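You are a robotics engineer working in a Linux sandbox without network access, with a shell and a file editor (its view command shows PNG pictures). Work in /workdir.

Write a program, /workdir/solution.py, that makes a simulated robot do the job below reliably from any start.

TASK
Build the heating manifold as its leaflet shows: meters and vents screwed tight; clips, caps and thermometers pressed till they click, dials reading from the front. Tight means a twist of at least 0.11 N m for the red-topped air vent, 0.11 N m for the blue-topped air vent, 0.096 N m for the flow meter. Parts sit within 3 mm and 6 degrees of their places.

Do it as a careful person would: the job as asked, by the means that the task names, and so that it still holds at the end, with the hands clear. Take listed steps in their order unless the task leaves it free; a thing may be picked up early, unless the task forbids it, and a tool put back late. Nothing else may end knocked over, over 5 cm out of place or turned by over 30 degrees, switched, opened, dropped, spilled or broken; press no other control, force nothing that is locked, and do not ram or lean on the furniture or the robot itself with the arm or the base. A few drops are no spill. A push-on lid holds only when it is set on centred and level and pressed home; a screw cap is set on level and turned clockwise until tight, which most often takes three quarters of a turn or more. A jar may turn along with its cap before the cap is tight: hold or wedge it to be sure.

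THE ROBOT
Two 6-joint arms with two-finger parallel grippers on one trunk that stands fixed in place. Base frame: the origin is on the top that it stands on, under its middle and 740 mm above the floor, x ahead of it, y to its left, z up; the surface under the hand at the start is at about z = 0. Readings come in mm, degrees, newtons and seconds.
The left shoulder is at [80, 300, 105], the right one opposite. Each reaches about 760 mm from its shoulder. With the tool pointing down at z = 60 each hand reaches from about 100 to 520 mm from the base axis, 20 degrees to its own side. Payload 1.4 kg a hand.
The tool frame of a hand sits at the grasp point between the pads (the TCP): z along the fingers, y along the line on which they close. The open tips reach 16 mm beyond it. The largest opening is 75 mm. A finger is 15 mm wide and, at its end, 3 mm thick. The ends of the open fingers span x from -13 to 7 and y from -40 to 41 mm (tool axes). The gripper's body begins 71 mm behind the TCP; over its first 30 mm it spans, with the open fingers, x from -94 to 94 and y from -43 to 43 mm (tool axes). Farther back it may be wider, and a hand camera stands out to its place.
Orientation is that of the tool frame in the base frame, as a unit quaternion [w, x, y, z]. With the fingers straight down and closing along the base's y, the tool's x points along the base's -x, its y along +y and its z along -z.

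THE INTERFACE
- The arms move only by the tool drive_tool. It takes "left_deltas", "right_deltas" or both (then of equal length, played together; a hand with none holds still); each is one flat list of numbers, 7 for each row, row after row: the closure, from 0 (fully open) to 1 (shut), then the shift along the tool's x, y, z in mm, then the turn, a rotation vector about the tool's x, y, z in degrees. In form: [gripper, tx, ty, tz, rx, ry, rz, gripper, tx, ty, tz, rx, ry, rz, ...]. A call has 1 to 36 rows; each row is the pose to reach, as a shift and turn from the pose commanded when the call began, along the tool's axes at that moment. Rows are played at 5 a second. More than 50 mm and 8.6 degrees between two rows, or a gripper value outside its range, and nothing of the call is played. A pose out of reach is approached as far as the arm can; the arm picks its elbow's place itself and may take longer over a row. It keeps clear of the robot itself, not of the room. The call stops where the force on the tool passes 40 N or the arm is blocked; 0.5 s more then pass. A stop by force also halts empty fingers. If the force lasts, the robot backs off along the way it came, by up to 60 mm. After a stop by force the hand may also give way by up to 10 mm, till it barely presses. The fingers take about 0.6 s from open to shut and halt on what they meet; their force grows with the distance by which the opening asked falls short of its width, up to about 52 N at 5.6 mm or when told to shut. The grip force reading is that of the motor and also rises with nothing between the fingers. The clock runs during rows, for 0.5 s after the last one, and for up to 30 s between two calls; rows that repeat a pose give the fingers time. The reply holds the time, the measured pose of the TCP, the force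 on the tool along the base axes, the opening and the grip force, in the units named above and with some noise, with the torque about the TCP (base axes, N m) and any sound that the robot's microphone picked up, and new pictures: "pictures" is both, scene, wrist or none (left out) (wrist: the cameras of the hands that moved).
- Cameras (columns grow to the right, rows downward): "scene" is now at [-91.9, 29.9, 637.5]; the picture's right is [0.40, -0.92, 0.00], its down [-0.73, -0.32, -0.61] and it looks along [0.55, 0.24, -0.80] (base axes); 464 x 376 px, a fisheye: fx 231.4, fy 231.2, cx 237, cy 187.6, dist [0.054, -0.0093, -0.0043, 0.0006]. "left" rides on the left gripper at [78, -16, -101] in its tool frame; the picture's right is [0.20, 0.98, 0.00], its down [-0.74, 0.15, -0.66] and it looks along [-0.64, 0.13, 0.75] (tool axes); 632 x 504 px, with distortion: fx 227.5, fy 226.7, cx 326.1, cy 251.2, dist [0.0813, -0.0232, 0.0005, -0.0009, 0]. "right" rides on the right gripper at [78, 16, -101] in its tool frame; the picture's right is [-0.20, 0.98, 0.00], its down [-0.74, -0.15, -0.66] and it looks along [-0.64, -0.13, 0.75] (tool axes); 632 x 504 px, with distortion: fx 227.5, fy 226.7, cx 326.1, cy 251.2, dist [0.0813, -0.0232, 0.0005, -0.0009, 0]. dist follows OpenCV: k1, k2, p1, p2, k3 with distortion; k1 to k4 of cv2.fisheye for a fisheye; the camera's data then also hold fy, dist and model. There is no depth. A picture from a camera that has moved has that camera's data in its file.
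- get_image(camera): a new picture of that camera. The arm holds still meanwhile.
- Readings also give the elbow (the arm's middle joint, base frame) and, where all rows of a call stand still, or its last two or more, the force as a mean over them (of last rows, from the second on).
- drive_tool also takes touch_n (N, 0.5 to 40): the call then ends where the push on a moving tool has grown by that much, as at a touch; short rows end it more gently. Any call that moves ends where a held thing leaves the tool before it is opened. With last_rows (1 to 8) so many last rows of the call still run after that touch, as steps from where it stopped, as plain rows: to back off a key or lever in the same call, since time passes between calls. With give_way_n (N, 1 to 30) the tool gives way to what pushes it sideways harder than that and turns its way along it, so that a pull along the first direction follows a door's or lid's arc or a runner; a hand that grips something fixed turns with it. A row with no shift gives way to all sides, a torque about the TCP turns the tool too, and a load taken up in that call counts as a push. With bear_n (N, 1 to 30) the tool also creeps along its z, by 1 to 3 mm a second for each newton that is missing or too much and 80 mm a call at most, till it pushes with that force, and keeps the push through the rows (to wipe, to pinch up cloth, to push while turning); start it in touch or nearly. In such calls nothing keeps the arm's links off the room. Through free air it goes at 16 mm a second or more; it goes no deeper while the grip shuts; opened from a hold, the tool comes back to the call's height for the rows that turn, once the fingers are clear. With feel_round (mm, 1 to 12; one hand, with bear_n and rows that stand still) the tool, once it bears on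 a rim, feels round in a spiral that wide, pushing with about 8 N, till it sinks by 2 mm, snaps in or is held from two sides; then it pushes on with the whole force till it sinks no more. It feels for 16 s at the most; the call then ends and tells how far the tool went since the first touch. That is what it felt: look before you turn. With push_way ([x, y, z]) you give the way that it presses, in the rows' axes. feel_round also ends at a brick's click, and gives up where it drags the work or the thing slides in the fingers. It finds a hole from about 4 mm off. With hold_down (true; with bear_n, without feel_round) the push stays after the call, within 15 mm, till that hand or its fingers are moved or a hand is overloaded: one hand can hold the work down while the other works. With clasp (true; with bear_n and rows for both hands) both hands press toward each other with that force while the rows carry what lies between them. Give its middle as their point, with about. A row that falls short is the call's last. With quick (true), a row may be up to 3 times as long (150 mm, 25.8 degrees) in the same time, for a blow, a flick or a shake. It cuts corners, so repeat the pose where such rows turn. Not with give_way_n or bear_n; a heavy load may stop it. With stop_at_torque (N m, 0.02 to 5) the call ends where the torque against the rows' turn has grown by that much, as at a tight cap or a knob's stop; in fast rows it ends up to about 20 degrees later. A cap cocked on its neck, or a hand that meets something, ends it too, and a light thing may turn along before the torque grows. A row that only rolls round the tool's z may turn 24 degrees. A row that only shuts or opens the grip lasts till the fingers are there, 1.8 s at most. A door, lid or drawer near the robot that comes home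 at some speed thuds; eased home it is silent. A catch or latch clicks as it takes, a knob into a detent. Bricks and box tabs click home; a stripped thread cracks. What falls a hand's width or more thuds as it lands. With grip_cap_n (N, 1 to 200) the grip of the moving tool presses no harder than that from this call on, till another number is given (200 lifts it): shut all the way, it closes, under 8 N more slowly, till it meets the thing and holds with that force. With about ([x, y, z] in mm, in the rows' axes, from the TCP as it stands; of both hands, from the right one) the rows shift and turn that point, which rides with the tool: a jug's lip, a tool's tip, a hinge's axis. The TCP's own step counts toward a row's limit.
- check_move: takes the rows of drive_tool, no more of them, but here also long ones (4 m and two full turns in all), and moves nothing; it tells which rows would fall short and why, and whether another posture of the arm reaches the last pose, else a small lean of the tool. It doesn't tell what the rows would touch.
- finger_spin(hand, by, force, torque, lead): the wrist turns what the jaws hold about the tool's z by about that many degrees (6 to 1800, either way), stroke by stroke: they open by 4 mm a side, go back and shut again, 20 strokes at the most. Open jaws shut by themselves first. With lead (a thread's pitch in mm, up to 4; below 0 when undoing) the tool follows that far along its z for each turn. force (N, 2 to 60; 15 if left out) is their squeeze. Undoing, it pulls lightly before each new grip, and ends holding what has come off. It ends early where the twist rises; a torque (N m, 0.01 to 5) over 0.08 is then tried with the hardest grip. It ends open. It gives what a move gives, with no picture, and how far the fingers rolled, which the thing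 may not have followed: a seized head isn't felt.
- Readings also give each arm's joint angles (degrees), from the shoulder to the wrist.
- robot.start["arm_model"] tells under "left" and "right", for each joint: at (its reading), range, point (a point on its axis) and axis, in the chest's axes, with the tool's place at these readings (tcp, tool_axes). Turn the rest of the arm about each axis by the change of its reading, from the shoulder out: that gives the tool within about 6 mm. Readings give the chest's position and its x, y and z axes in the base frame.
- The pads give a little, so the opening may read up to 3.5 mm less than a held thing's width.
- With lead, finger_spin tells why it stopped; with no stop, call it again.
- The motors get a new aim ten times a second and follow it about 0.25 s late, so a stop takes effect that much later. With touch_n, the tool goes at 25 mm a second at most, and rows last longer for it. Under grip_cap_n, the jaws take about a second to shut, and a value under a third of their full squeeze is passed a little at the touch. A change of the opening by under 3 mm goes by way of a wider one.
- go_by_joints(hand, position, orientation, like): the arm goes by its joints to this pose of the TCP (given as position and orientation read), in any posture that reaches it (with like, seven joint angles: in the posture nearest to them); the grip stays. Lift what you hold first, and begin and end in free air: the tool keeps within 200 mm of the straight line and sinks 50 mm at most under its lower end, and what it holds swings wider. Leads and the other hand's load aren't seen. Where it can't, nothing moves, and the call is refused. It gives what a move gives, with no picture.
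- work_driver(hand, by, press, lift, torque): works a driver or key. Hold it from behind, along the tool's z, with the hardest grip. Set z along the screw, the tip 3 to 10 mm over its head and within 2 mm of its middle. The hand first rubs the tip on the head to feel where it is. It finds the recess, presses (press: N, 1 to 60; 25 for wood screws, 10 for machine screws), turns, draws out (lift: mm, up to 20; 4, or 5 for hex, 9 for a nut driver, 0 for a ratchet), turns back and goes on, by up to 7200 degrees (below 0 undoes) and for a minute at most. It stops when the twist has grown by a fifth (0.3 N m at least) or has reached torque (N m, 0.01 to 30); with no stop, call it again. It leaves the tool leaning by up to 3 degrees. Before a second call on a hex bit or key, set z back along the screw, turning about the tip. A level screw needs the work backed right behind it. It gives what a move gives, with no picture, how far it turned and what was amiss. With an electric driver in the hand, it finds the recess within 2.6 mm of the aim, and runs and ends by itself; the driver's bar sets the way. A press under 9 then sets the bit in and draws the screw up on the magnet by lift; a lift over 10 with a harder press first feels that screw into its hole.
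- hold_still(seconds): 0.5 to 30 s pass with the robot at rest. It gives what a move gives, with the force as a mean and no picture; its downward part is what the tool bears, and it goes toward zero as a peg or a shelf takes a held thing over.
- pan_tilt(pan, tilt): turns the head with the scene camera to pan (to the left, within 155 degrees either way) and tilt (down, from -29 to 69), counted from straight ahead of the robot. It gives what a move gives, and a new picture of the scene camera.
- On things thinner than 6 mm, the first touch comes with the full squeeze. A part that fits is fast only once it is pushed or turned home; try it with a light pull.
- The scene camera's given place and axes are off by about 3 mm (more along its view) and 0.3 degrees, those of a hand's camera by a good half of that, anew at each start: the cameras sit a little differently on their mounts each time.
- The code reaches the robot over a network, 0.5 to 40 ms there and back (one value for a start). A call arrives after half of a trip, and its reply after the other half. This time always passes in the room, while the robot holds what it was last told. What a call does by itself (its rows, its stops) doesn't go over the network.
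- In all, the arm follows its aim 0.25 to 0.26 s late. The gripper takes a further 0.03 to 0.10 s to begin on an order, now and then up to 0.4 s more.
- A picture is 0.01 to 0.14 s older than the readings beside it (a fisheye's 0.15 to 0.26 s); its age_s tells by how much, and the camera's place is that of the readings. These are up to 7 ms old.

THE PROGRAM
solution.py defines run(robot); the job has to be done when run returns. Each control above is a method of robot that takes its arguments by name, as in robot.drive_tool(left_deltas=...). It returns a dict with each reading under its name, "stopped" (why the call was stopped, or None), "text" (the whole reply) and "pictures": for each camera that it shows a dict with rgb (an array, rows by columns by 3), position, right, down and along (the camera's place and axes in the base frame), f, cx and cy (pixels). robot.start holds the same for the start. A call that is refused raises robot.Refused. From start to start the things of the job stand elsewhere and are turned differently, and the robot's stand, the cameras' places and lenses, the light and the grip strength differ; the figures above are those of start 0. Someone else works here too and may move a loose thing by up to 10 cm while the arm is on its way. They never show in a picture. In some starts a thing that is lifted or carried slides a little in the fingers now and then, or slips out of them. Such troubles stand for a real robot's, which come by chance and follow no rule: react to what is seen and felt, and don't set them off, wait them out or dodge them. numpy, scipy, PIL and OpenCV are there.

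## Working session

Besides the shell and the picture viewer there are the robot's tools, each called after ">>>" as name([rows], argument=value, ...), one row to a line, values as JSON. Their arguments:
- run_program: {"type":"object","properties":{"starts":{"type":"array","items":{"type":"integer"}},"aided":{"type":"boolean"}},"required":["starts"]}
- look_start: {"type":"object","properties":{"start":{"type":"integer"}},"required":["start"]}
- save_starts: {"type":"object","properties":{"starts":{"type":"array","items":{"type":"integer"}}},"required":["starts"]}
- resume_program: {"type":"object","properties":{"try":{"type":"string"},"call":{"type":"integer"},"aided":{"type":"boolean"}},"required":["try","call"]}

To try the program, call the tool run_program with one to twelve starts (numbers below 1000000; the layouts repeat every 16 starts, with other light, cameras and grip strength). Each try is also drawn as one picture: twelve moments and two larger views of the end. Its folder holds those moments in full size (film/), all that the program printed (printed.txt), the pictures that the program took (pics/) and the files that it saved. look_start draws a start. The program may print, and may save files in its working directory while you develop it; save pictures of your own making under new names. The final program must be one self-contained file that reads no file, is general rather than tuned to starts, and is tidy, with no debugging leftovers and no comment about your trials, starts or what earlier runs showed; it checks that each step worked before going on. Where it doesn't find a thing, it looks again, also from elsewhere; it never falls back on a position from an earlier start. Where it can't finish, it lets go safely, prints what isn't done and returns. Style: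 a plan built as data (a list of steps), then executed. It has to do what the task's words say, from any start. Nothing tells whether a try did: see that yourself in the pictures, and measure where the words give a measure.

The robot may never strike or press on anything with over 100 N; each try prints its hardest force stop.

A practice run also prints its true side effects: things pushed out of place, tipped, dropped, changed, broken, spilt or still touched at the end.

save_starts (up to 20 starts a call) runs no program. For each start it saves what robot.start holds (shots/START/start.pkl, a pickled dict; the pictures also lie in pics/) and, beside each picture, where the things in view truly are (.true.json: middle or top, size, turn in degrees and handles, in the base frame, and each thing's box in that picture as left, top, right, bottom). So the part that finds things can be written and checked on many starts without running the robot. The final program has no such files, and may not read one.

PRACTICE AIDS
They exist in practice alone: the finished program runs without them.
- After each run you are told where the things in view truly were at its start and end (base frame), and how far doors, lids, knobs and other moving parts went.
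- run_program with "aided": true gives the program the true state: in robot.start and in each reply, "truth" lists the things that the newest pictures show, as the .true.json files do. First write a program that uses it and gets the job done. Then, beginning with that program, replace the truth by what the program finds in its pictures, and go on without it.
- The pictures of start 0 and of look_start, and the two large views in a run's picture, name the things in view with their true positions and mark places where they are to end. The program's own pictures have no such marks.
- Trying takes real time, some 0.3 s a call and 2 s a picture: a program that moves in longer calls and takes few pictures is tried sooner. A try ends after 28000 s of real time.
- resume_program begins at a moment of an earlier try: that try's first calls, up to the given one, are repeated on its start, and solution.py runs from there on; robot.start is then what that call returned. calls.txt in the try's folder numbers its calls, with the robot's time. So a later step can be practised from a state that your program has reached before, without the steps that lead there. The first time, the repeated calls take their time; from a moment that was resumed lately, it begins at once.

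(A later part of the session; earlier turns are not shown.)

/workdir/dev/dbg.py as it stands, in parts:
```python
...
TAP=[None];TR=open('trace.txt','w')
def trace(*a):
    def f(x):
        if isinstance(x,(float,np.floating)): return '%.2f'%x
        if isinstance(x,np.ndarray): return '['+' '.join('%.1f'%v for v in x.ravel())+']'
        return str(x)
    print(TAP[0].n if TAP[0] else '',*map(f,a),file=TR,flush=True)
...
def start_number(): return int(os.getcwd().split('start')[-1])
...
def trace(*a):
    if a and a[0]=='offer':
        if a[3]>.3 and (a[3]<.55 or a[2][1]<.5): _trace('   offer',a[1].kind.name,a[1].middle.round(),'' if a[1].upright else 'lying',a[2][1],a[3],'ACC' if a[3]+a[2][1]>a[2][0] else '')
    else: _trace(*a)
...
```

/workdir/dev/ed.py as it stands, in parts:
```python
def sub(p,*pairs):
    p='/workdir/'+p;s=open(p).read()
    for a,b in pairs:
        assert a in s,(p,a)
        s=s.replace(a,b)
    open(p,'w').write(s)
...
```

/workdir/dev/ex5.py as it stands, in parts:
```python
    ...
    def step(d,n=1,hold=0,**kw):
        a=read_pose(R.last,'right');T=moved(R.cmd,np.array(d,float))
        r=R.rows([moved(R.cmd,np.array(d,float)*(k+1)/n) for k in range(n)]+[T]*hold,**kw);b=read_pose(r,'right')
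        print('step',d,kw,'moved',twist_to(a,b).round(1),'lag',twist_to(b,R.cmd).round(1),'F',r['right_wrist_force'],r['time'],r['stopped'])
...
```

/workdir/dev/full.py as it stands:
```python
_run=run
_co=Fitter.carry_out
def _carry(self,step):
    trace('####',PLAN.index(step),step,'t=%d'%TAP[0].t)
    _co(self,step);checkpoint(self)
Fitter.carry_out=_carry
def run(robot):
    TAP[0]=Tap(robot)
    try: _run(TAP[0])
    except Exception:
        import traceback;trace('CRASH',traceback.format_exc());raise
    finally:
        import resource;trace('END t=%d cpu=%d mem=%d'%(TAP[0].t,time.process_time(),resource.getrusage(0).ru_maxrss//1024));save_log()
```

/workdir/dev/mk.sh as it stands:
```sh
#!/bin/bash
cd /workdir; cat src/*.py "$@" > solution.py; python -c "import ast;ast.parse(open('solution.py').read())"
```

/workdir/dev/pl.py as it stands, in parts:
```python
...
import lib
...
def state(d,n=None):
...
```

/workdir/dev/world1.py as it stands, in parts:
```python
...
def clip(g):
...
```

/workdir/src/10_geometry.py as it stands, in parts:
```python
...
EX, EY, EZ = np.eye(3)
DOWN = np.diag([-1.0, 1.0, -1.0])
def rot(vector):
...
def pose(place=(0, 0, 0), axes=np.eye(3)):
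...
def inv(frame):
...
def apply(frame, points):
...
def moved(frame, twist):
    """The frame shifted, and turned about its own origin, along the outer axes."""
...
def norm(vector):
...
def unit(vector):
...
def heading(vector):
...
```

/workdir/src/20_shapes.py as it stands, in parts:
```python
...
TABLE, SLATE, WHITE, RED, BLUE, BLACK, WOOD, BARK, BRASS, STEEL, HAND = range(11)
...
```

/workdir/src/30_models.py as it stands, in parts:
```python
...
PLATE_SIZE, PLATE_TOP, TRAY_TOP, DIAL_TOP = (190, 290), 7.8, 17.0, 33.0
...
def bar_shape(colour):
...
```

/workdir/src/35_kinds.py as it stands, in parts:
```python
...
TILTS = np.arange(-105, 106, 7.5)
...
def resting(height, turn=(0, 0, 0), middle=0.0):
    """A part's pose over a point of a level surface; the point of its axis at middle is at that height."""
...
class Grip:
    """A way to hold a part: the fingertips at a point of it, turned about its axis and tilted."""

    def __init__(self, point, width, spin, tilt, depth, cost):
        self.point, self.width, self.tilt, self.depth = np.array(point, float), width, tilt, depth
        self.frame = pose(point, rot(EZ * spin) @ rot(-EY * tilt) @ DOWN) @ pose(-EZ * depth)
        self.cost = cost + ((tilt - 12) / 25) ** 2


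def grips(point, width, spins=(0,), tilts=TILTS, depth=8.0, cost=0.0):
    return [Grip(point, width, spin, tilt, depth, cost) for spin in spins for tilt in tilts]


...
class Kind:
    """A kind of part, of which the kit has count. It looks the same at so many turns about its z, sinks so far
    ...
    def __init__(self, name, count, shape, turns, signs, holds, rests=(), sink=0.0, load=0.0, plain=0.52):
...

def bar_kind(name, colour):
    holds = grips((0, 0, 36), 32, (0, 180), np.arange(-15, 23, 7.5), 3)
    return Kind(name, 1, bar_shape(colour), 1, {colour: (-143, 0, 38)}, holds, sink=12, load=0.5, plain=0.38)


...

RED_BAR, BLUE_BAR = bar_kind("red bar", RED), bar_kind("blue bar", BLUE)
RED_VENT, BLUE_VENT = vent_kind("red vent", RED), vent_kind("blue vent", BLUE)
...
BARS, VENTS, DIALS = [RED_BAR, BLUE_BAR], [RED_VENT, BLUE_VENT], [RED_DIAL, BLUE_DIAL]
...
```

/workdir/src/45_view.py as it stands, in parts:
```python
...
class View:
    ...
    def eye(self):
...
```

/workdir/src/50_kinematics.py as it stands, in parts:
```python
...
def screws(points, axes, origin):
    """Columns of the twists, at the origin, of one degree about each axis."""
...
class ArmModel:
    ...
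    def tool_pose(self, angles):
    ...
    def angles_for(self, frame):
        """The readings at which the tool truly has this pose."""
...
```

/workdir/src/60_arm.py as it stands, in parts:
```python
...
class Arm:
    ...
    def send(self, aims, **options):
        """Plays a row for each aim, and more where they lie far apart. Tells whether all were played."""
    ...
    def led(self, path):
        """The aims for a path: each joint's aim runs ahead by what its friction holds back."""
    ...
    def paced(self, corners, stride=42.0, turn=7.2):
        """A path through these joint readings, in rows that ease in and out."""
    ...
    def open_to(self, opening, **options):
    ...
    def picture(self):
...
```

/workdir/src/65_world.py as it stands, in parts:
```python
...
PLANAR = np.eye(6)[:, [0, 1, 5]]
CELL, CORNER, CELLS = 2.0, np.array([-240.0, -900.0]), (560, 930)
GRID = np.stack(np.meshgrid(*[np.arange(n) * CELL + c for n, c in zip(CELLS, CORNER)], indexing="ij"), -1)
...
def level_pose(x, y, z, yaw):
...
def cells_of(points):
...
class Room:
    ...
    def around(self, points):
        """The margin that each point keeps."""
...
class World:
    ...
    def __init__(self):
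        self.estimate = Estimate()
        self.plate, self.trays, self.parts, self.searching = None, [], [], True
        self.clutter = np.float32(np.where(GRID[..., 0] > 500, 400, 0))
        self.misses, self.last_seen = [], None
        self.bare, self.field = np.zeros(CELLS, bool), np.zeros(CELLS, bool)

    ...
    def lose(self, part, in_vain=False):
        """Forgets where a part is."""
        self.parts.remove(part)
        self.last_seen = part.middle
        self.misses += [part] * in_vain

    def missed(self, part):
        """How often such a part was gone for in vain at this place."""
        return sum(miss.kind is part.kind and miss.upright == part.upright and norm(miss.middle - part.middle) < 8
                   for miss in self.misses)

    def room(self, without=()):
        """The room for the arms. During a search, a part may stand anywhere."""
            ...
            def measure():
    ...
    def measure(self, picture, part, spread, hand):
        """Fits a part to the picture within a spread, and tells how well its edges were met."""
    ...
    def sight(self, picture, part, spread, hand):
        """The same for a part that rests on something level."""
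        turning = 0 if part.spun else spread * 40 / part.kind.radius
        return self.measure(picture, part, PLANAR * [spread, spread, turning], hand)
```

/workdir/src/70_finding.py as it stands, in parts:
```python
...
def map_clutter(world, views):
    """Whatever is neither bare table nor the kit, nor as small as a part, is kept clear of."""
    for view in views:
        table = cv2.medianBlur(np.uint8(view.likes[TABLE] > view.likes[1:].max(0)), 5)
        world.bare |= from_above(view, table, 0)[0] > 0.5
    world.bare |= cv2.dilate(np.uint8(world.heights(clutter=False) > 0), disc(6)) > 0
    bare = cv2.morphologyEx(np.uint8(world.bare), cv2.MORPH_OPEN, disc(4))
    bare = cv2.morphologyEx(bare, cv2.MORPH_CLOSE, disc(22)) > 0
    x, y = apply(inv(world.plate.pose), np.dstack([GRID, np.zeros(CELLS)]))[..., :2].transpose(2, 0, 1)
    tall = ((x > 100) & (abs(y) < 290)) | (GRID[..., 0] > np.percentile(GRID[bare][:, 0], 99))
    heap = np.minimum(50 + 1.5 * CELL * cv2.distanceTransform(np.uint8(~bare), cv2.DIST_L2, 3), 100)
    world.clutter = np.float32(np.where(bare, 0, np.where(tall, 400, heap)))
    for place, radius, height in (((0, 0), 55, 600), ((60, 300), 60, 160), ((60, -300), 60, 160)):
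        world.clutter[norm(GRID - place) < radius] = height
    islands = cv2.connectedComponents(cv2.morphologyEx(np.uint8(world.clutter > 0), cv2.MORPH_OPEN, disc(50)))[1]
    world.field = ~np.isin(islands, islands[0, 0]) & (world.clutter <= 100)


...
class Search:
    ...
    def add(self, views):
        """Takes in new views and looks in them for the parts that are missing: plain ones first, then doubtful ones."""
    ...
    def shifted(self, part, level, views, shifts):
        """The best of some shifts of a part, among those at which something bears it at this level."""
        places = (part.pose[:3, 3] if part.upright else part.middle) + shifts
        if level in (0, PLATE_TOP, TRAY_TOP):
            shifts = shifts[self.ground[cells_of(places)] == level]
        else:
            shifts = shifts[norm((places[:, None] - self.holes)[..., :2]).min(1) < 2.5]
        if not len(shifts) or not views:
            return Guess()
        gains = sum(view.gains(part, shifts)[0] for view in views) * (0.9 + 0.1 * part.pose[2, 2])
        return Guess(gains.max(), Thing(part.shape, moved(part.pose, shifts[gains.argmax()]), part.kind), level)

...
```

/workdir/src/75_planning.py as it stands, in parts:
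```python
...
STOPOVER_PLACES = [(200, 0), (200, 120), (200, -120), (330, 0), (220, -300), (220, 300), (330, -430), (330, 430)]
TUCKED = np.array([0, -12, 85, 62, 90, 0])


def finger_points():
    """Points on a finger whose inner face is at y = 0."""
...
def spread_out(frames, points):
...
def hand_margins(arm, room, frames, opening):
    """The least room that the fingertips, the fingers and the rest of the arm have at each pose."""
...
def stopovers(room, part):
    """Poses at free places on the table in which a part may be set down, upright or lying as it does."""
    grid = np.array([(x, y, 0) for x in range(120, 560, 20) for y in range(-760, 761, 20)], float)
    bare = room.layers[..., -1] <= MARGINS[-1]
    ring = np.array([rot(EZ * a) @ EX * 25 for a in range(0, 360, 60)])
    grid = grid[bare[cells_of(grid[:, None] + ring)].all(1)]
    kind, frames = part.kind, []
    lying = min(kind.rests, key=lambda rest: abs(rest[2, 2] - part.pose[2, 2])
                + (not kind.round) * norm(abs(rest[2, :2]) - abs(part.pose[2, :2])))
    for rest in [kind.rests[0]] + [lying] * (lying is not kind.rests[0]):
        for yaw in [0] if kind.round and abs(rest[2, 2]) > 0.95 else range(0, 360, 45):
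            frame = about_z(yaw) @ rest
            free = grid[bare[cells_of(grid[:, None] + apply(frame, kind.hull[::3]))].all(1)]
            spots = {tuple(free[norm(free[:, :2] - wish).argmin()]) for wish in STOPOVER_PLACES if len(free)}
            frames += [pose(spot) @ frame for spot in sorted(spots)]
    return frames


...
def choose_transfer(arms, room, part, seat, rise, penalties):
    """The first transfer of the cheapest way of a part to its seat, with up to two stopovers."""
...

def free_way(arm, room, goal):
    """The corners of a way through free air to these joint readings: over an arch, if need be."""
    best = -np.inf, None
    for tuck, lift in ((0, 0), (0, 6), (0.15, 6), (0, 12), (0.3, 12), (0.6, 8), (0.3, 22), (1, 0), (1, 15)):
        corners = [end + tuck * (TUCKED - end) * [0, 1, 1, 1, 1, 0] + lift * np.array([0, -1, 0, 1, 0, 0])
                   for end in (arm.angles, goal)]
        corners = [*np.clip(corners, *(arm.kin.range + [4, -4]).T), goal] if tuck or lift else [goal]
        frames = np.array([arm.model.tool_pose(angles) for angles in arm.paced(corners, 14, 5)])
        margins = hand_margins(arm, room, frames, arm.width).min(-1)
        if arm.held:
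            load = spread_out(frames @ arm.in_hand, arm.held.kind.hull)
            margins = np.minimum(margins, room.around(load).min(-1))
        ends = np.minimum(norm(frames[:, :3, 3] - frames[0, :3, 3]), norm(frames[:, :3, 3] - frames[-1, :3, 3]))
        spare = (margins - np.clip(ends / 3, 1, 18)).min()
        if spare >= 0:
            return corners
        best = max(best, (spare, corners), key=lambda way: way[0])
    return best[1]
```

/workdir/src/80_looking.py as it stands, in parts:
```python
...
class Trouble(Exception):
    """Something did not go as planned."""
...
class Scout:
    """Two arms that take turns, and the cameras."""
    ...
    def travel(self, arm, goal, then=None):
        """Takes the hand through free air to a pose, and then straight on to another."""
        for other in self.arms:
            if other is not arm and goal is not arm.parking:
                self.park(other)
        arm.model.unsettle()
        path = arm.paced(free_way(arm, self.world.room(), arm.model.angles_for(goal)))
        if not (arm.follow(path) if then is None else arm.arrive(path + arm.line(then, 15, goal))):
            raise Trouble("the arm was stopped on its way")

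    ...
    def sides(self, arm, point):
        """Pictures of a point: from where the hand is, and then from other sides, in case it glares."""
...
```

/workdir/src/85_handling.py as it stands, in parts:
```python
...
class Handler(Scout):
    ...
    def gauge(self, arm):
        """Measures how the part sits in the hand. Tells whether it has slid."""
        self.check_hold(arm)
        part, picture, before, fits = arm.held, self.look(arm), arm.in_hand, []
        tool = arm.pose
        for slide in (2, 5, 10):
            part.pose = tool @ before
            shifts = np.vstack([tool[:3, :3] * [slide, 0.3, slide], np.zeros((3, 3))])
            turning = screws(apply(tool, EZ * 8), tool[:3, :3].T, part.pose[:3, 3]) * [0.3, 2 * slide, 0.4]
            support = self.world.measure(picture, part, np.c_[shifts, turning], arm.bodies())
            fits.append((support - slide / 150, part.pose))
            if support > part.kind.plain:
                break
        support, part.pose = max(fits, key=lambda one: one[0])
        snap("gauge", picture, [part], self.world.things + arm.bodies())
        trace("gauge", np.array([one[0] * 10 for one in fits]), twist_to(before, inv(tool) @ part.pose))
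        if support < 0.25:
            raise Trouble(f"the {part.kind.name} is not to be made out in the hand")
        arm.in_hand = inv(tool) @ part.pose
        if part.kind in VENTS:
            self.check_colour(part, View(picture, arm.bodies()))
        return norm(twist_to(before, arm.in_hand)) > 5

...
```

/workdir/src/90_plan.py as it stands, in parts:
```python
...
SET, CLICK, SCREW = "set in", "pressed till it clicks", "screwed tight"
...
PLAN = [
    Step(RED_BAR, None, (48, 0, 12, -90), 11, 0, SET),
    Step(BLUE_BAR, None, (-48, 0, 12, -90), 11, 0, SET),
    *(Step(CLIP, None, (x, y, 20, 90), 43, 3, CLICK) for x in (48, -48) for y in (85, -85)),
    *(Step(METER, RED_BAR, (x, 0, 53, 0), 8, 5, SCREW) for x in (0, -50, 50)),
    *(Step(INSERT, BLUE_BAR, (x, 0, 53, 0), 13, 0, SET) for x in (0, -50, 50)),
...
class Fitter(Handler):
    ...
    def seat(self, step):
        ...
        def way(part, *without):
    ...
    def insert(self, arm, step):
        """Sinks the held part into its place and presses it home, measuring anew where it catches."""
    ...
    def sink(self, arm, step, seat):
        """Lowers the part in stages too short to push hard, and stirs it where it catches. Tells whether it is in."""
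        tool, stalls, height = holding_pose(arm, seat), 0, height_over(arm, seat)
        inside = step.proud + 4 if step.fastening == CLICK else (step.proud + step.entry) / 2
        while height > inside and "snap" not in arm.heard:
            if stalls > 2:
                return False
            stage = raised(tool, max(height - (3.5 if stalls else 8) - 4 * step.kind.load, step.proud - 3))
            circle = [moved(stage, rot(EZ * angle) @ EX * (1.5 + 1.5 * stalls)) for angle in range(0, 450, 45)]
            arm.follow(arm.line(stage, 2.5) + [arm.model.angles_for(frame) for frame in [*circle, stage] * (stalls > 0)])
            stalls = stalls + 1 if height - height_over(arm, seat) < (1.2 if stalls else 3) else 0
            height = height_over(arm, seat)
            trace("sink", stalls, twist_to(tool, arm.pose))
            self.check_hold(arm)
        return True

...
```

```bash
cd /workdir && cat dev/ed.py && python - <<'E'
import sys;sys.path.insert(0,'dev')
from ed import *
s=open('src/75_planning.py').read()
s=s[:s.index('def free_way')]+'''def free_way(arm, room, goal):
    """The corners of the shortest way through free air to these joint readings, over an arch if need be,
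    and how much room that way lacks."""
    ends = [arm.angles, goal]
    places = np.array([arm.model.tool_pose(end)[:3, 3] for end in ends])
    firsts, lasts = [[tuple(end), *map(tuple, arches(arm, end))] for end in ends]

    def length(start, end):
        return norm(np.subtract(end, start) / JOINT_STRIDES)

    @functools.cache
    def lack(start, end):
        if start == end:
            return 0.0
        frames = np.array([arm.model.tool_pose(angles) for angles in np.linspace(start, end, int(length(start, end)) + 2)])
        margins = hand_margins(arm, room, frames, arm.width).min(-1)
        if arm.held:
            load = spread_out(frames @ arm.in_hand, arm.held.kind.hull)
            margins = np.minimum(margins, room.around(load).min(-1))
        wanted = np.clip(norm(frames[:, None, :3, 3] - places).min(1) / 3, 1, 18)
        return (np.maximum(1 - margins / wanted, 0) ** 2).sum()

    ways = [[(firsts[0], first), (last, lasts[0]), (first, last)] for first in firsts for last in lasts]
    best = np.inf, None
    for legs in sorted(ways, key=lambda legs: sum(length(*leg) for leg in legs)):
        cost = sum(length(*leg) for leg in legs)
        for leg in legs:
            cost += 300 * lack(*leg) if cost < best[0] else 0
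        best = min(best, (cost, legs), key=lambda way: way[0])
    return [*map(np.array, best[1][2]), goal], sum(lack(*leg) for leg in best[1])


def arches(arm, angles):
    """Joint readings with the hand drawn in and raised, by more and more."""
    corners = [angles + tuck * (TUCKED - angles) * [0, 1, 1, 1, 1, 0] + lift * np.array([0, -1, 0, 1, 0, 0])
               for tuck, lift in ARCHES]
    return np.clip(corners, *(arm.kin.range + [4, -4]).T)
'''
s=s.replace('''TUCKED = np.array([0, -12, 85, 62, 90, 0])
''','''TUCKED = np.array([0, -12, 85, 62, 90, 0])
ARCHES = [(0, 3), (0, 6), (0.15, 6), (0, 12), (0.3, 12), (0.6, 8), (0.3, 22), (0.6, 22), (1, 0), (1, 15)]
JOINT_STRIDES = np.array([1.6, 1.6, 1.8, 4, 4, 6])
''')
s=s.replace('''    lying = min(kind.rests, key=lambda rest: abs(rest[2, 2] - part.pose[2, 2])
                + (not kind.round) * norm(abs(rest[2, :2]) - abs(part.pose[2, :2])))
''','''    lying = max(kind.rests, key=lambda rest: ((rest @ kind.turns)[:, 2, :3] @ part.pose[2, :3]).max())
''')
open('src/75_planning.py','w').write(s)
sub('src/80_looking.py',('''        path = arm.paced(free_way(arm, self.world.room(), arm.model.angles_for(goal)))
''','''        corners, lack = free_way(arm, self.world.room(), arm.model.angles_for(goal))
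        if lack > 0.3: trace("lack", lack, arm.pose[:3, 3], goal[:3, 3])
        path = arm.paced(corners)
'''))
sub('src/70_finding.py',('''    tall = ((x > 100) & (abs(y) < 290)) | (GRID[..., 0] > np.percentile(GRID[bare][:, 0], 99))
    heap = np.minimum(50 + 1.5 * CELL * cv2.distanceTransform(np.uint8(~bare), cv2.DIST_L2, 3), 100)
    world.clutter = np.float32(np.where(bare, 0, np.where(tall, 400, heap)))
''','''    heap = np.minimum(50 + 1.5 * CELL * cv2.distanceTransform(np.uint8(~bare), cv2.DIST_L2, 3), 100)
    leaflet = 3 * (x - np.maximum.accumulate(np.where(bare, x, 0))) * (x > 100) * (abs(y) < 290)
    wall = 400 * (GRID[..., 0] > np.percentile(GRID[bare][:, 0], 99))
    world.clutter = np.float32(np.max([heap, np.minimum(leaflet, 400), wall], 0) * ~bare)
'''),
('''    world.field = ~np.isin(islands, islands[0, 0]) & (world.clutter <= 100)''','''    world.field = ~np.isin(islands, islands[0, 0]) & (world.clutter <= 100)'''),
('''        if level in (0, PLATE_TOP, TRAY_TOP):
            shifts = shifts[self.ground[cells_of(places)] == level]
''','''        if self.world.askew(part.kind):
            shifts = shifts[self.ground[cells_of(places)] >= 0]
        elif level in (0, PLATE_TOP, TRAY_TOP):
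            shifts = shifts[self.ground[cells_of(places)] == level]
'''))
sub('src/65_world.py',('''        self.misses, self.last_seen = [], None
''','''        self.misses, self.lost, self.last_seen = [], set(), None
'''),('''        self.last_seen = part.middle
''','''        self.lost.add(part.kind)
        self.last_seen = part.middle
'''),('''    def missed(self, part):''','''    def askew(self, kind):
        """Whether such a part may lie across other things, as a bar that has fallen."""
        return kind in BARS and kind in self.lost

    def missed(self, part):'''),
('''        """The same for a part that rests on something level."""
        turning = 0 if part.spun else spread * 40 / part.kind.radius
        return self.measure(picture, part, PLANAR * [spread, spread, turning], hand)
''','''        """The same for a part that rests on something, which is level unless the picture tells otherwise."""
        turning = 0 if part.spun else spread * 40 / part.kind.radius
        fits = [(self.measure(picture, part, PLANAR * [spread, spread, turning], hand), part.pose)]
        for scale in (1, 3) if self.askew(part.kind) else ():
            axes = np.array([part.pose[:3, 0], unit(np.cross(EZ, part.pose[:3, 0])), EZ])
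            free = np.c_[np.eye(6, 3) * [2, 2, 3], screws(part.middle, axes, part.pose[:3, 3]) * [3, 1.3, 0.5]]
            fits.append((self.measure(picture, part, free * scale, hand) - 0.015 * scale, part.pose))
        support, part.pose = max(fits, key=lambda one: one[0])
        return support
'''))
sub('src/35_kinds.py',('''    def __init__(self, point, width, spin, tilt, depth, cost):
        self.point, self.width, self.tilt, self.depth = np.array(point, float), width, tilt, depth
        self.frame = pose(point, rot(EZ * spin) @ rot(-EY * tilt) @ DOWN) @ pose(-EZ * depth)
''','''    def __init__(self, point, width, turn, tilt, depth, cost):
        self.point, self.width, self.tilt, self.depth = np.array(point, float), width, tilt, depth
        self.frame = pose(point, turn @ rot(-EY * tilt) @ DOWN) @ pose(-EZ * depth)
'''),('''def grips(point, width, spins=(0,), tilts=TILTS, depth=8.0, cost=0.0):
    return [Grip(point, width, spin, tilt, depth, cost) for spin in spins for tilt in tilts]
''','''def grips(point, width, spins=(0,), tilts=TILTS, depth=8.0, cost=0.0, roll=0):
    return [Grip(point, width, rot(EX * roll) @ rot(EZ * spin), tilt, depth, cost) for spin in spins for tilt in tilts]
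'''),('''def bar_kind(name, colour):
    holds = grips((0, 0, 36), 32, (0, 180), np.arange(-15, 23, 7.5), 3)
    return Kind(name, 1, bar_shape(colour), 1, {colour: (-143, 0, 38)}, holds, sink=12, load=0.5, plain=0.38)
''','''def bar_kind(name, colour, port_top, port_width):
    """A bar is held by its sides. A lying one is shifted by its middle outlet and port, and stood up by that port."""
    holds = grips((0, 0, 36), 32, (0, 180), np.arange(-15, 23, 7.5), 3)
    for side in (-1, 1):
        holds += grips((0, 0, port_top / 2), port_top, (0, 180), np.arange(-15, 31, 15), roll=90 * side)
        holds += grips((0, 3 * side, port_top - 2), port_width, (-90 * side,), (45, 52.5), 13.5, cost=45)
    rests = [resting(16.5, (90 * side, 0, 0), 35) for side in (-1, 1)]
    return Kind(name, 1, bar_shape(colour), 1, {colour: (-143, 0, 38)}, holds, rests, 12, load=0.5, plain=0.38)
'''),('bar_kind("red bar", RED), bar_kind("blue bar", BLUE)','bar_kind("red bar", RED, 61, 24), bar_kind("blue bar", BLUE, 66, 25)'))
sub('src/90_plan.py',('''        inside = step.proud + 4 if step.fastening == CLICK else (step.proud + step.entry) / 2
        while height > inside and''','''        inside = {SET: step.entry / 2, CLICK: step.proud + 4, SCREW: step.proud}[step.fastening]
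        while height > inside + 0.4 * stalls and'''))
sub('src/85_handling.py',('''        arm.in_hand = inv(tool) @ part.pose
        if part.kind in VENTS:''','''        shift, sight = part.pose[:3, 3] - (tool @ before)[:3, 3], unit(part.middle - picture.pose[:3, 3])
        if norm(shift) < 3.5 and part.kind not in BARS:
            part.pose = moved(part.pose, -0.6 * (shift @ sight) * sight)
        arm.in_hand = inv(tool) @ part.pose
        if part.kind in VENTS:'''))
E
head -22 src/10_geometry.py; cd dev; export OMP_NUM_THREADS=1; python - <<'E'
from lib import *
for k in BARS:
  for g in k.grips:
    if g.cost>40:
        P=apply(g.frame,np.array([[6.7,0,16],[-4,0,16],[0,0,0],[0,0,-50]]));print(k.name,g.tilt,P.round(1).tolist())
E
```

```text
def sub(p,*pairs):
    p='/workdir/'+p;s=open(p).read()
    for a,b in pairs:
        assert a in s,(p,a)
        s=s.replace(a,b)
    open(p,'w').write(s)
def cut(p,a,b,new):
    p='/workdir/'+p;s=open(p).read();i=s.index(a);j=s.index(b,i) if b else len(s)
    open(p,'w').write(s[:i]+new+s[j:])
import copy
import itertools
from dataclasses import dataclass

import cv2
import numpy as np
from scipy.linalg import block_diag
from scipy.spatial import ConvexHull
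from scipy.spatial.transform import Rotation

# ---------------------------------------------------------------------------
# Geometry: lengths in mm, angles in degrees, poses as 4 x 4 matrices
# ---------------------------------------------------------------------------

RAD = np.pi / 180
EX, EY, EZ = np.eye(3)
DOWN = np.diag([-1.0, 1.0, -1.0])


def rot(vector):
    return cv2.Rodrigues(np.asarray(vector, float) * RAD)[0]

red bar 45 [[-0.0, -6.0, 52.5], [0.0, 1.6, 60.1], [-0.0, -12.5, 68.5], [-0.0, -47.9, 103.9]]
red bar 52.5 [[-0.0, -5.1, 52.2], [0.0, 1.4, 60.7], [-0.0, -13.7, 67.2], [-0.0, -53.4, 97.7]]
red bar 45 [[-0.0, 6.0, 52.5], [0.0, -1.6, 60.1], [-0.0, 12.5, 68.5], [-0.0, 47.9, 103.9]]
red bar 52.5 [[-0.0, 5.1, 52.2], [0.0, -1.4, 60.7], [-0.0, 13.7, 67.2], [-0.0, 53.4, 97.7]]
blue bar 45 [[-0.0, -6.0, 57.5], [0.0, 1.6, 65.1], [-0.0, -12.5, 73.5], [-0.0, -47.9, 108.9]]
blue bar 52.5 [[-0.0, -5.1, 57.2], [0.0, 1.4, 65.7], [-0.0, -13.7, 72.2], [-0.0, -53.4, 102.7]]
blue bar 45 [[-0.0, 6.0, 57.5], [0.0, -1.6, 65.1], [-0.0, 12.5, 73.5], [-0.0, 47.9, 108.9]]
blue bar 52.5 [[-0.0, 5.1, 57.2], [0.0, -1.4, 65.7], [-0.0, 13.7, 72.2], [-0.0, 53.4, 102.7]]
```

```bash
cd /workdir && python - <<'E'
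import sys;sys.path.insert(0,'dev')
from ed import *
sub('src/10_geometry.py',('import itertools','import functools\nimport itertools'))
sub('src/35_kinds.py',('(0, 3 * side, port_top - 2)','(0, -3.5 * side, port_top - 2)'))
E
cat > dev/drop.py <<'E'
# dev only: lets a bar fall on purpose somewhere on its way, then runs the first two steps
_rng=np.random.default_rng(start_number());_which=BARS[start_number()%2];_state={'done':False}
_travel=Scout.travel
def _droptravel(self,arm,goal,then=None):
    if arm.held and arm.held.kind is _which and not _state['done']:
        _state['done']=True
        path=arm.paced(free_way(arm,self.world.room(),arm.model.angles_for(goal))[0])
        k=int(_rng.integers(3,max(4,int(len(path)*.75))));aims=arm.led(path[:k+3])
        arm.send(aims[:k]);arm.opening=45;arm.send(aims[k:]);arm.open_to(0)
        trace('DROPPED',k,len(path),arm.pose[:3,3],[(t['centre'],t['yaw'],t.get('tilt')) for t in TAP[0].last_truth if _which.name.split()[0] in t['name'] and 'manifold' in t['name']])
        raise Trouble('dropped')
    _travel(self,arm,goal,then)
Scout.travel=_droptravel
del PLAN[2:]
ATTEMPTS=6
E
cd dev; export OMP_NUM_THREADS=1; cat d5.py; python - <<'E'
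from pl import *
H=state('023_start36',60);W=H.world;W.searching=True;room=W.room();rng=np.random.default_rng(1)
for arm in H.arms:
    lk=H.lookouts[arm];F=lk.frames[(hand_margins(arm,room,lk.frames,75)>=18).all(-1)];arm.width=75;res=[];t=time.time()
    for i in range(40):
        a,b=F[rng.integers(len(F),size=2)];arm.angles=arm.model.angles_for(a)
        c,l=free_way(arm,room,arm.model.angles_for(b));res.append((l,len(arm.paced(c))))
    res=np.array(res);print(np.sort(res[:,0])[-6:],res[:,1].mean(),(time.time()-t)/40)
# lying bar plans
for arm in H.arms: arm.angles=arm.model.angles_for(arm.parking)
W.searching=False
bar=[p for p in W.parts if p.kind is BLUE_BAR][0];bar.fitted=False;bar.index=None
for (x,y) in ((343,560),(200,250)):
  for yaw in (0,60,120,180,240,300):
    bar.pose=level_pose(x,y,0,yaw)@BLUE_BAR.rests[1];t=time.time();out=[]
    for i in range(4):
        tr=choose_transfer(H.arms,W.room([bar]),bar,H.seat(PLAN[1]),21,{})
        if not tr: out.append(None);break
        out.append('%s w%d t%d c%d -> %s %s yaw%d'%(tr.arm.side[0],tr.grip.width,tr.grip.tilt,tr.cost,tr.goal[:2,3].round(),'up' if tr.goal[2,2]>.9 else 'ly',heading(tr.goal[:,0])));bar.pose=tr.goal
        if tr.final: break
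    print(x,y,yaw,out,'%.1fs'%(time.time()-t))
E
```

```text
from d2 import *
def check(f,n0=None):
    V,W=loadviews(f);s=int(f.split('start')[1].split('/')[0])
    n0=n0 or [i for i,v in enumerate(V) if v.picture.fisheye][-1]+1
    t=time.time();V,W,S=redo(f,n0,False)
    U=survey_truth(s);m=np.array([t['centre'] for t in U if t['name']=='flow meter'])
    G=W.plate.pose@inv(level_pose(m[0,0]-65,m[:,1].max()+217,0,0));bad=[]
    for p in W.parts:
        if p.kind in DIALS or p.kind in BARS: continue
        u=min(U,key=lambda t:norm(apply(G,t['centre'])-p.middle));d=norm(apply(G,u['centre'])-p.middle)
        nm=u['name'].replace('-topped air','').replace('bar clip','clip')
        if d>6 or nm!=p.kind.name or bool(u.get('tilt'))==p.upright: bad.append((p.kind.name,p.middle.round(),p.upright,nm,round(d)))
    print(f.split('/')[-3],'%.0fs'%(time.time()-t),bad,flush=True)
if __name__=='__main__':
    for f in sys.argv[1:]: check(f)
[0. 0. 0. 0. 0. 0.] 16.175 0.05563712120056152
[0. 0. 0. 0. 0. 0.] 19.525 0.10454918742179871
343 560 0 ['l w66 t0 c72 -> [165. 515.] ly yaw45', 'l w25 t52 c61 -> [320. 580.] up yaw0', 'l w32 t22 c4 -> [287.  81.] up yaw-89'] 1.1s
343 560 60 ['l w25 t52 c58 -> [320. 580.] up yaw0', 'l w32 t22 c4 -> [287.  81.] up yaw-89'] 0.6s
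343 560 120 ['l w66 t15 c68 -> [165. 515.] ly yaw45', 'l w25 t52 c61 -> [320. 580.] up yaw0', 'l w32 t22 c4 -> [287.  81.] up yaw-89'] 1.1s
343 560 180 ['l w66 t15 c107 -> [120. 525.] ly yaw0', 'l w66 t15 c68 -> [165. 515.] ly yaw45', 'l w25 t52 c61 -> [320. 580.] up yaw0', 'l w32 t22 c4 -> [287.  81.] up yaw-89'] 1.5s
343 560 240 ['l w66 t15 c105 -> [120. 525.] ly yaw0', 'l w66 t15 c68 -> [165. 515.] ly yaw45', 'l w25 t52 c61 -> [320. 580.] up yaw0', 'l w32 t22 c4 -> [287.  81.] up yaw-89'] 1.5s
343 560 300 ['l w66 t0 c69 -> [165. 515.] ly yaw45', 'l w25 t52 c61 -> [320. 580.] up yaw0', 'l w32 t22 c4 -> [287.  81.] up yaw-89'] 1.0s
200 250 0 [None] 0.5s
200 250 60 ['l w66 t15 c69 -> [165. 515.] ly yaw45', 'l w25 t52 c61 -> [320. 580.] up yaw0', 'l w32 t22 c4 -> [287.  81.] up yaw-89'] 1.1s
200 250 120 [None] 0.5s
200 250 180 ['l w25 t52 c61 -> [320. 580.] up yaw0', 'l w32 t22 c4 -> [287.  81.] up yaw-89'] 0.6s
200 250 240 ['l w66 t0 c69 -> [165. 515.] ly yaw45', 'l w25 t52 c61 -> [320. 580.] up yaw0', 'l w32 t22 c4 -> [287.  81.] up yaw-89'] 1.0s
200 250 300 [None] 0.5s
```

```bash
cd /workdir && dev/mk.sh dev/aid.py dev/dbg.py dev/full.py dev/drop.py
```

```text
(no output)
```

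>>> run_program(starts=[100,101,102,103,104,105], aided=true)

```text
start 100: the program ran to its end; ended at 335 s after 125 calls; force stops 0; side effects: none; picture: runs/024_start100/film.png
truly, at the start (base frame, mm): red-ended manifold bar middle [356.0, 479.0, 42.0], turned -1.0 degrees; blue-ended manifold bar middle [355.0, 399.0, 42.0], turned -1.0 degrees; valve insert middle [200.0, -175.0, 15.0], turned 146.0 degrees; valve insert middle [279.0, -414.0, 15.0], turned 89.0 degrees; valve insert middle [186.0, 5.0, 15.0], turned -109.0 degrees; bar clip middle [276.0, -129.0, 42.0], turned 164.0 degrees; bar clip middle [265.0, -199.0, 42.0], turned -90.0 degrees; bar clip middle [265.0, -261.0, 42.0], turned -90.0 degrees; bar clip middle [265.0, -323.0, 42.0], turned -90.0 degrees; flow meter middle [400.0, -137.0, 38.0], turned -90.0 degrees; flow meter middle [400.0, -199.0, 38.0], turned -90.0 degrees; flow meter middle [400.0, -261.0, 38.0], turned -90.0 degrees; valve cap middle [485.0, -131.0, 32.0], turned -94.0 degrees; valve cap middle [467.0, -199.0, 32.0], turned -90.0 degrees; valve cap middle [467.0, -261.0, 32.0], turned -90.0 degrees; red-topped air vent middle [483.0, -58.0, 30.0], turned 158.0 degrees
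truly, at the end (base frame, mm): red-ended manifold bar middle [383.0, 82.0, 49.0], turned -90.0 degrees; blue-ended manifold bar middle [287.0, 82.0, 49.0], turned -90.0 degrees; valve insert middle [200.0, -175.0, 15.0], turned 146.0 degrees; valve insert middle [279.0, -414.0, 15.0], turned 89.0 degrees; valve insert middle [186.0, 5.0, 15.0], turned -109.0 degrees; bar clip middle [276.0, -129.0, 42.0], turned 164.0 degrees; bar clip middle [265.0, -199.0, 42.0], turned -90.0 degrees; bar clip middle [265.0, -261.0, 42.0], turned -90.0 degrees; bar clip middle [265.0, -323.0, 42.0], turned -90.0 degrees; flow meter middle [400.0, -137.0, 38.0], turned -90.0 degrees; flow meter middle [400.0, -199.0, 38.0], turned -90.0 degrees; flow meter middle [400.0, -261.0, 38.0], turned -90.0 degrees; valve cap middle [485.0, -131.0, 32.0], turned -94.0 degrees; valve cap middle [467.0, -199.0, 32.0], turned -90.0 degrees; valve cap middle [467.0, -261.0, 32.0], turned -90.0 degrees; red-topped air vent middle [483.0, -58.0, 30.0], turned 158.0 degrees
red bar on the plate, set in: dropped
The manifold is built.

start 101: the program ran to its end; ended at 348 s after 130 calls; force stops 0; side effects: none; picture: runs/024_start101/film.png
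truly, at the start (base frame, mm): red-ended manifold bar middle [319.0, 464.0, 42.0], turned 13.0 degrees; blue-ended manifold bar middle [337.0, 386.0, 42.0], turned 13.0 degrees; valve insert middle [475.0, 179.0, 15.0], turned 35.0 degrees; valve insert middle [554.0, -262.0, 15.0], turned 172.0 degrees; valve insert middle [485.0, -23.0, 15.0], turned -145.0 degrees; bar clip middle [265.0, -137.0, 42.0], turned -90.0 degrees; bar clip middle [247.0, -192.0, 42.0], turned 56.0 degrees; bar clip middle [265.0, -261.0, 42.0], turned -90.0 degrees; bar clip middle [251.0, -381.0, 23.0], turned -175.0 degrees; flow meter middle [400.0, -137.0, 38.0], turned -90.0 degrees; flow meter middle [400.0, -199.0, 38.0], turned -90.0 degrees; flow meter middle [400.0, -261.0, 38.0], turned -90.0 degrees; valve cap middle [467.0, -137.0, 32.0], turned -90.0 degrees; valve cap middle [467.0, -199.0, 32.0], turned -90.0 degrees; valve cap middle [467.0, -261.0, 32.0], turned -90.0 degrees; red-topped air vent middle [569.0, -203.0, 30.0], turned -146.0 degrees
truly, at the end (base frame, mm): red-ended manifold bar middle [383.0, 82.0, 49.0], turned -90.0 degrees; blue-ended manifold bar middle [287.0, 82.0, 49.0], turned -90.0 degrees; valve insert middle [554.0, -262.0, 15.0], turned 172.0 degrees; valve insert middle [485.0, -23.0, 15.0], turned -145.0 degrees; bar clip middle [265.0, -137.0, 42.0], turned -90.0 degrees; bar clip middle [247.0, -192.0, 42.0], turned 56.0 degrees; bar clip middle [265.0, -261.0, 42.0], turned -90.0 degrees; bar clip middle [251.0, -381.0, 23.0], turned -175.0 degrees; flow meter middle [400.0, -137.0, 38.0], turned -90.0 degrees; flow meter middle [400.0, -199.0, 38.0], turned -90.0 degrees; flow meter middle [400.0, -261.0, 38.0], turned -90.0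 degrees; valve cap middle [467.0, -137.0, 32.0], turned -90.0 degrees; valve cap middle [467.0, -199.0, 32.0], turned -90.0 degrees; valve cap middle [467.0, -261.0, 32.0], turned -90.0 degrees; red-topped air vent middle [569.0, -203.0, 30.0], turned -146.0 degrees; blue-topped air vent middle [554.0, -378.0, 30.0], turned 121.0 degrees
red bar on the plate, set in: the red bar slipped out of the fingers
blue bar on the plate, set in: dropped
The manifold is built.

start 102: the program ran to its end; ended at 590 s after 202 calls; force stops 0; side effects: none; picture: runs/024_start102/film.png
truly, at the start (base frame, mm): red-ended manifold bar middle [359.0, 704.0, 37.0], turned 54.0 degrees; blue-ended manifold bar middle [364.0, 530.0, 42.0], turned 0.0 degrees; valve insert middle [566.0, -42.0, 15.0], turned 49.0 degrees; valve insert middle [138.0, -172.0, 15.0], turned 86.0 degrees; bar clip middle [265.0, 13.0, 42.0], turned -90.0 degrees; bar clip middle [265.0, -49.0, 42.0], turned -90.0 degrees; bar clip middle [248.0, -97.0, 42.0], turned -152.0 degrees; bar clip middle [265.0, -173.0, 42.0], turned -90.0 degrees; flow meter middle [400.0, 13.0, 38.0], turned -90.0 degrees; flow meter middle [400.0, -49.0, 38.0], turned -90.0 degrees; flow meter middle [400.0, -111.0, 38.0], turned -90.0 degrees; valve cap middle [453.0, 10.0, 32.0], turned 133.0 degrees; valve cap middle [467.0, -49.0, 32.0], turned -90.0 degrees; valve cap middle [467.0, -111.0, 32.0], turned -90.0 degrees; red-topped air vent middle [638.0, -41.0, 30.0], turned -134.0 degrees; blue-topped air vent middle [581.0, -205.0, 30.0], turned -139.0 degrees
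truly, at the end (base frame, mm): red-ended manifold bar middle [383.0, 231.0, 49.0], turned -90.0 degrees; blue-ended manifold bar middle [287.0, 231.0, 49.0], turned -90.0 degrees; valve insert middle [208.0, 105.0, 15.0], turned -118.0 degrees; valve insert middle [566.0, -42.0, 15.0], turned 49.0 degrees; valve insert middle [138.0, -172.0, 15.0], turned 86.0 degrees; bar clip middle [265.0, 13.0, 42.0], turned -90.0 degrees; bar clip middle [265.0, -49.0, 42.0], turned -90.0 degrees; bar clip middle [248.0, -97.0, 42.0], turned -152.0 degrees; bar clip middle [265.0, -173.0, 42.0], turned -90.0 degrees; flow meter middle [400.0, 13.0, 38.0], turned -90.0 degrees; flow meter middle [400.0, -49.0, 38.0], turned -90.0 degrees; flow meter middle [400.0, -111.0, 38.0], turned -90.0 degrees; valve cap middle [453.0, 10.0, 32.0], turned 133.0 degrees; valve cap middle [467.0, -49.0, 32.0], turned -90.0 degrees; valve cap middle [467.0, -111.0, 32.0], turned -90.0 degrees; red-topped air vent middle [638.0, -41.0, 30.0], turned -134.0 degrees
red bar on the plate, set in: dropped
red bar on the plate, set in: no red bar is to be found
red bar on the plate, set in: no red bar is within reach
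red bar on the plate, set in: the red bar has not stayed in its place
The manifold is built.

start 103: the program ran to its end; ended at 319 s after 100 calls; force stops 0; side effects: none; picture: runs/024_start103/film.png
truly, at the start (base frame, mm): red-ended manifold bar middle [341.0, 613.0, 42.0], turned 2.0 degrees; blue-ended manifold bar middle [343.0, 533.0, 42.0], turned 2.0 degrees; valve insert middle [139.0, 159.0, 15.0], turned -66.0 degrees; valve insert middle [202.0, 121.0, 15.0], turned -38.0 degrees; valve insert middle [151.0, 81.0, 15.0], turned 38.0 degrees; bar clip middle [265.0, 13.0, 42.0], turned -90.0 degrees; bar clip middle [265.0, -49.0, 42.0], turned -90.0 degrees; bar clip middle [263.0, -95.0, 42.0], turned 95.0 degrees; bar clip middle [257.0, -168.0, 42.0], turned 20.0 degrees; flow meter middle [400.0, 13.0, 38.0], turned -90.0 degrees; flow meter middle [400.0, -49.0, 38.0], turned -90.0 degrees; flow meter middle [400.0, -111.0, 38.0], turned -90.0 degrees; valve cap middle [467.0, 13.0, 32.0], turned -90.0 degrees; valve cap middle [454.0, -57.0, 32.0], turned -29.0 degrees; valve cap middle [467.0, -111.0, 32.0], turned -90.0 degrees; red-topped air vent middle [198.0, -35.0, 30.0], turned -10.0 degrees
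truly, at the end (base frame, mm): red-ended manifold bar middle [383.0, 231.0, 49.0], turned -91.0 degrees; blue-ended manifold bar middle [288.0, 232.0, 49.0], turned -90.0 degrees; valve insert middle [139.0, 159.0, 15.0], turned -66.0 degrees; valve insert middle [202.0, 121.0, 15.0], turned -38.0 degrees; valve insert middle [151.0, 81.0, 15.0], turned 38.0 degrees; bar clip middle [265.0, 13.0, 42.0], turned -90.0 degrees; bar clip middle [265.0, -49.0, 42.0], turned -90.0 degrees; bar clip middle [263.0, -95.0, 42.0], turned 95.0 degrees; bar clip middle [257.0, -168.0, 42.0], turned 20.0 degrees; flow meter middle [400.0, 13.0, 38.0], turned -90.0 degrees; flow meter middle [400.0, -49.0, 38.0], turned -90.0 degrees; flow meter middle [400.0, -111.0, 38.0], turned -90.0 degrees; valve cap middle [467.0, 13.0, 32.0], turned -90.0 degrees; valve cap middle [454.0, -57.0, 32.0], turned -29.0 degrees; valve cap middle [467.0, -111.0, 32.0], turned -90.0 degrees; red-topped air vent middle [198.0, -35.0, 30.0], turned -10.0 degrees
blue bar on the plate, set in: dropped
The manifold is built.

start 104: the program ran to its end; ended at 397 s after 91 calls; force stops 0; side effects: none; picture: runs/024_start104/film.png
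truly, at the start (base frame, mm): red-ended manifold bar middle [336.0, 604.0, 42.0], turned 2.0 degrees; blue-ended manifold bar middle [338.0, 524.0, 42.0], turned 2.0 degrees; valve insert middle [457.0, 138.0, 15.0], turned -93.0 degrees; valve insert middle [363.0, -231.0, 15.0], turned -3.0 degrees; bar clip middle [247.0, 5.0, 42.0], turned 143.0 degrees; bar clip middle [265.0, -49.0, 42.0], turned -90.0 degrees; bar clip middle [261.0, -99.0, 42.0], turned -99.0 degrees; bar clip middle [265.0, -173.0, 42.0], turned -90.0 degrees; flow meter middle [400.0, 13.0, 38.0], turned -90.0 degrees; flow meter middle [400.0, -49.0, 38.0], turned -90.0 degrees; flow meter middle [400.0, -111.0, 38.0], turned -90.0 degrees; valve cap middle [467.0, 13.0, 32.0], turned -90.0 degrees; valve cap middle [467.0, -49.0, 32.0], turned -90.0 degrees; valve cap middle [467.0, -111.0, 32.0], turned -90.0 degrees; red-topped air vent middle [603.0, -127.0, 30.0], turned 135.0 degrees; blue-topped air vent middle [145.0, -164.0, 30.0], turned -23.0 degrees
truly, at the end (base frame, mm): red-ended manifold bar middle [347.0, 372.0, 30.0], turned -20.0 degrees; blue-ended manifold bar middle [338.0, 524.0, 42.0], turned 2.0 degrees; valve insert middle [201.0, 104.0, 15.0], turned 68.0 degrees; valve insert middle [457.0, 138.0, 15.0], turned -93.0 degrees; bar clip middle [247.0, 5.0, 42.0], turned 143.0 degrees; bar clip middle [265.0, -49.0, 42.0], turned -90.0 degrees; bar clip middle [261.0, -99.0, 42.0], turned -99.0 degrees; bar clip middle [265.0, -173.0, 42.0], turned -90.0 degrees; flow meter middle [400.0, 13.0, 38.0], turned -90.0 degrees; flow meter middle [400.0, -49.0, 38.0], turned -90.0 degrees; flow meter middle [400.0, -111.0, 38.0], turned -90.0 degrees; valve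 cap middle [467.0, 13.0, 32.0], turned -90.0 degrees; valve cap middle [467.0, -49.0, 32.0], turned -90.0 degrees; valve cap middle [467.0, -111.0, 32.0], turned -90.0 degrees; red-topped air vent middle [603.0, -127.0, 30.0], turned 135.0 degrees; blue-topped air vent middle [145.0, -164.0, 30.0], turned -23.0 degrees
red bar on the plate, set in: dropped
red bar on the plate, set in: no red bar is within reach
red bar on the plate, set in: the red bar is not where it was seen
red bar on the plate, set in: no red bar is within reach
red bar on the plate, set in: the red bar is not where it was seen
red bar on the plate, set in: no red bar is within reach
Stopping: it did not work in several attempts
Not done: red bar on the plate, set in
Not done: blue bar on the plate, set in

start 105: the program ran to its end; ended at 400 s after 139 calls; force stops 0; side effects: none; picture: runs/024_start105/film.png
truly, at the start (base frame, mm): red-ended manifold bar middle [338.0, 528.0, 42.0], turned 0.0 degrees; blue-ended manifold bar middle [339.0, 448.0, 42.0], turned 0.0 degrees; valve insert middle [229.0, -362.0, 15.0], turned 164.0 degrees; valve insert middle [200.0, 145.0, 15.0], turned 136.0 degrees; bar clip middle [248.0, -84.0, 42.0], turned 67.0 degrees; bar clip middle [265.0, -149.0, 42.0], turned -90.0 degrees; bar clip middle [263.0, -194.0, 42.0], turned 175.0 degrees; bar clip middle [265.0, -273.0, 42.0], turned -90.0 degrees; flow meter middle [400.0, -87.0, 38.0], turned -90.0 degrees; flow meter middle [400.0, -149.0, 38.0], turned -90.0 degrees; flow meter middle [400.0, -211.0, 38.0], turned -90.0 degrees; valve cap middle [467.0, -87.0, 32.0], turned -90.0 degrees; valve cap middle [467.0, -149.0, 32.0], turned -90.0 degrees; valve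 cap middle [467.0, -211.0, 32.0], turned -90.0 degrees; red-topped air vent middle [569.0, -125.0, 30.0], turned -139.0 degrees; blue-topped air vent middle [565.0, -263.0, 14.0], turned 90.0 degrees
truly, at the end (base frame, mm): red-ended manifold bar middle [383.0, 131.0, 49.0], turned -90.0 degrees; blue-ended manifold bar middle [287.0, 131.0, 49.0], turned -90.0 degrees; valve insert middle [229.0, -362.0, 15.0], turned 164.0 degrees; valve insert middle [200.0, 145.0, 15.0], turned 136.0 degrees; bar clip middle [248.0, -84.0, 42.0], turned 67.0 degrees; bar clip middle [265.0, -149.0, 42.0], turned -90.0 degrees; bar clip middle [263.0, -194.0, 42.0], turned 175.0 degrees; bar clip middle [265.0, -273.0, 42.0], turned -90.0 degrees; flow meter middle [400.0, -87.0, 38.0], turned -90.0 degrees; flow meter middle [400.0, -149.0, 38.0], turned -90.0 degrees; flow meter middle [400.0, -211.0, 38.0], turned -90.0 degrees; valve cap middle [467.0, -87.0, 32.0], turned -90.0 degrees; valve cap middle [467.0, -149.0, 32.0], turned -90.0 degrees; valve cap middle [467.0, -211.0, 32.0], turned -90.0 degrees; red-topped air vent middle [569.0, -125.0, 30.0], turned -139.0 degrees; blue-topped air vent middle [565.0, -263.0, 14.0], turned 90.0 degrees
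blue bar on the plate, set in: dropped
The manifold is built.
```

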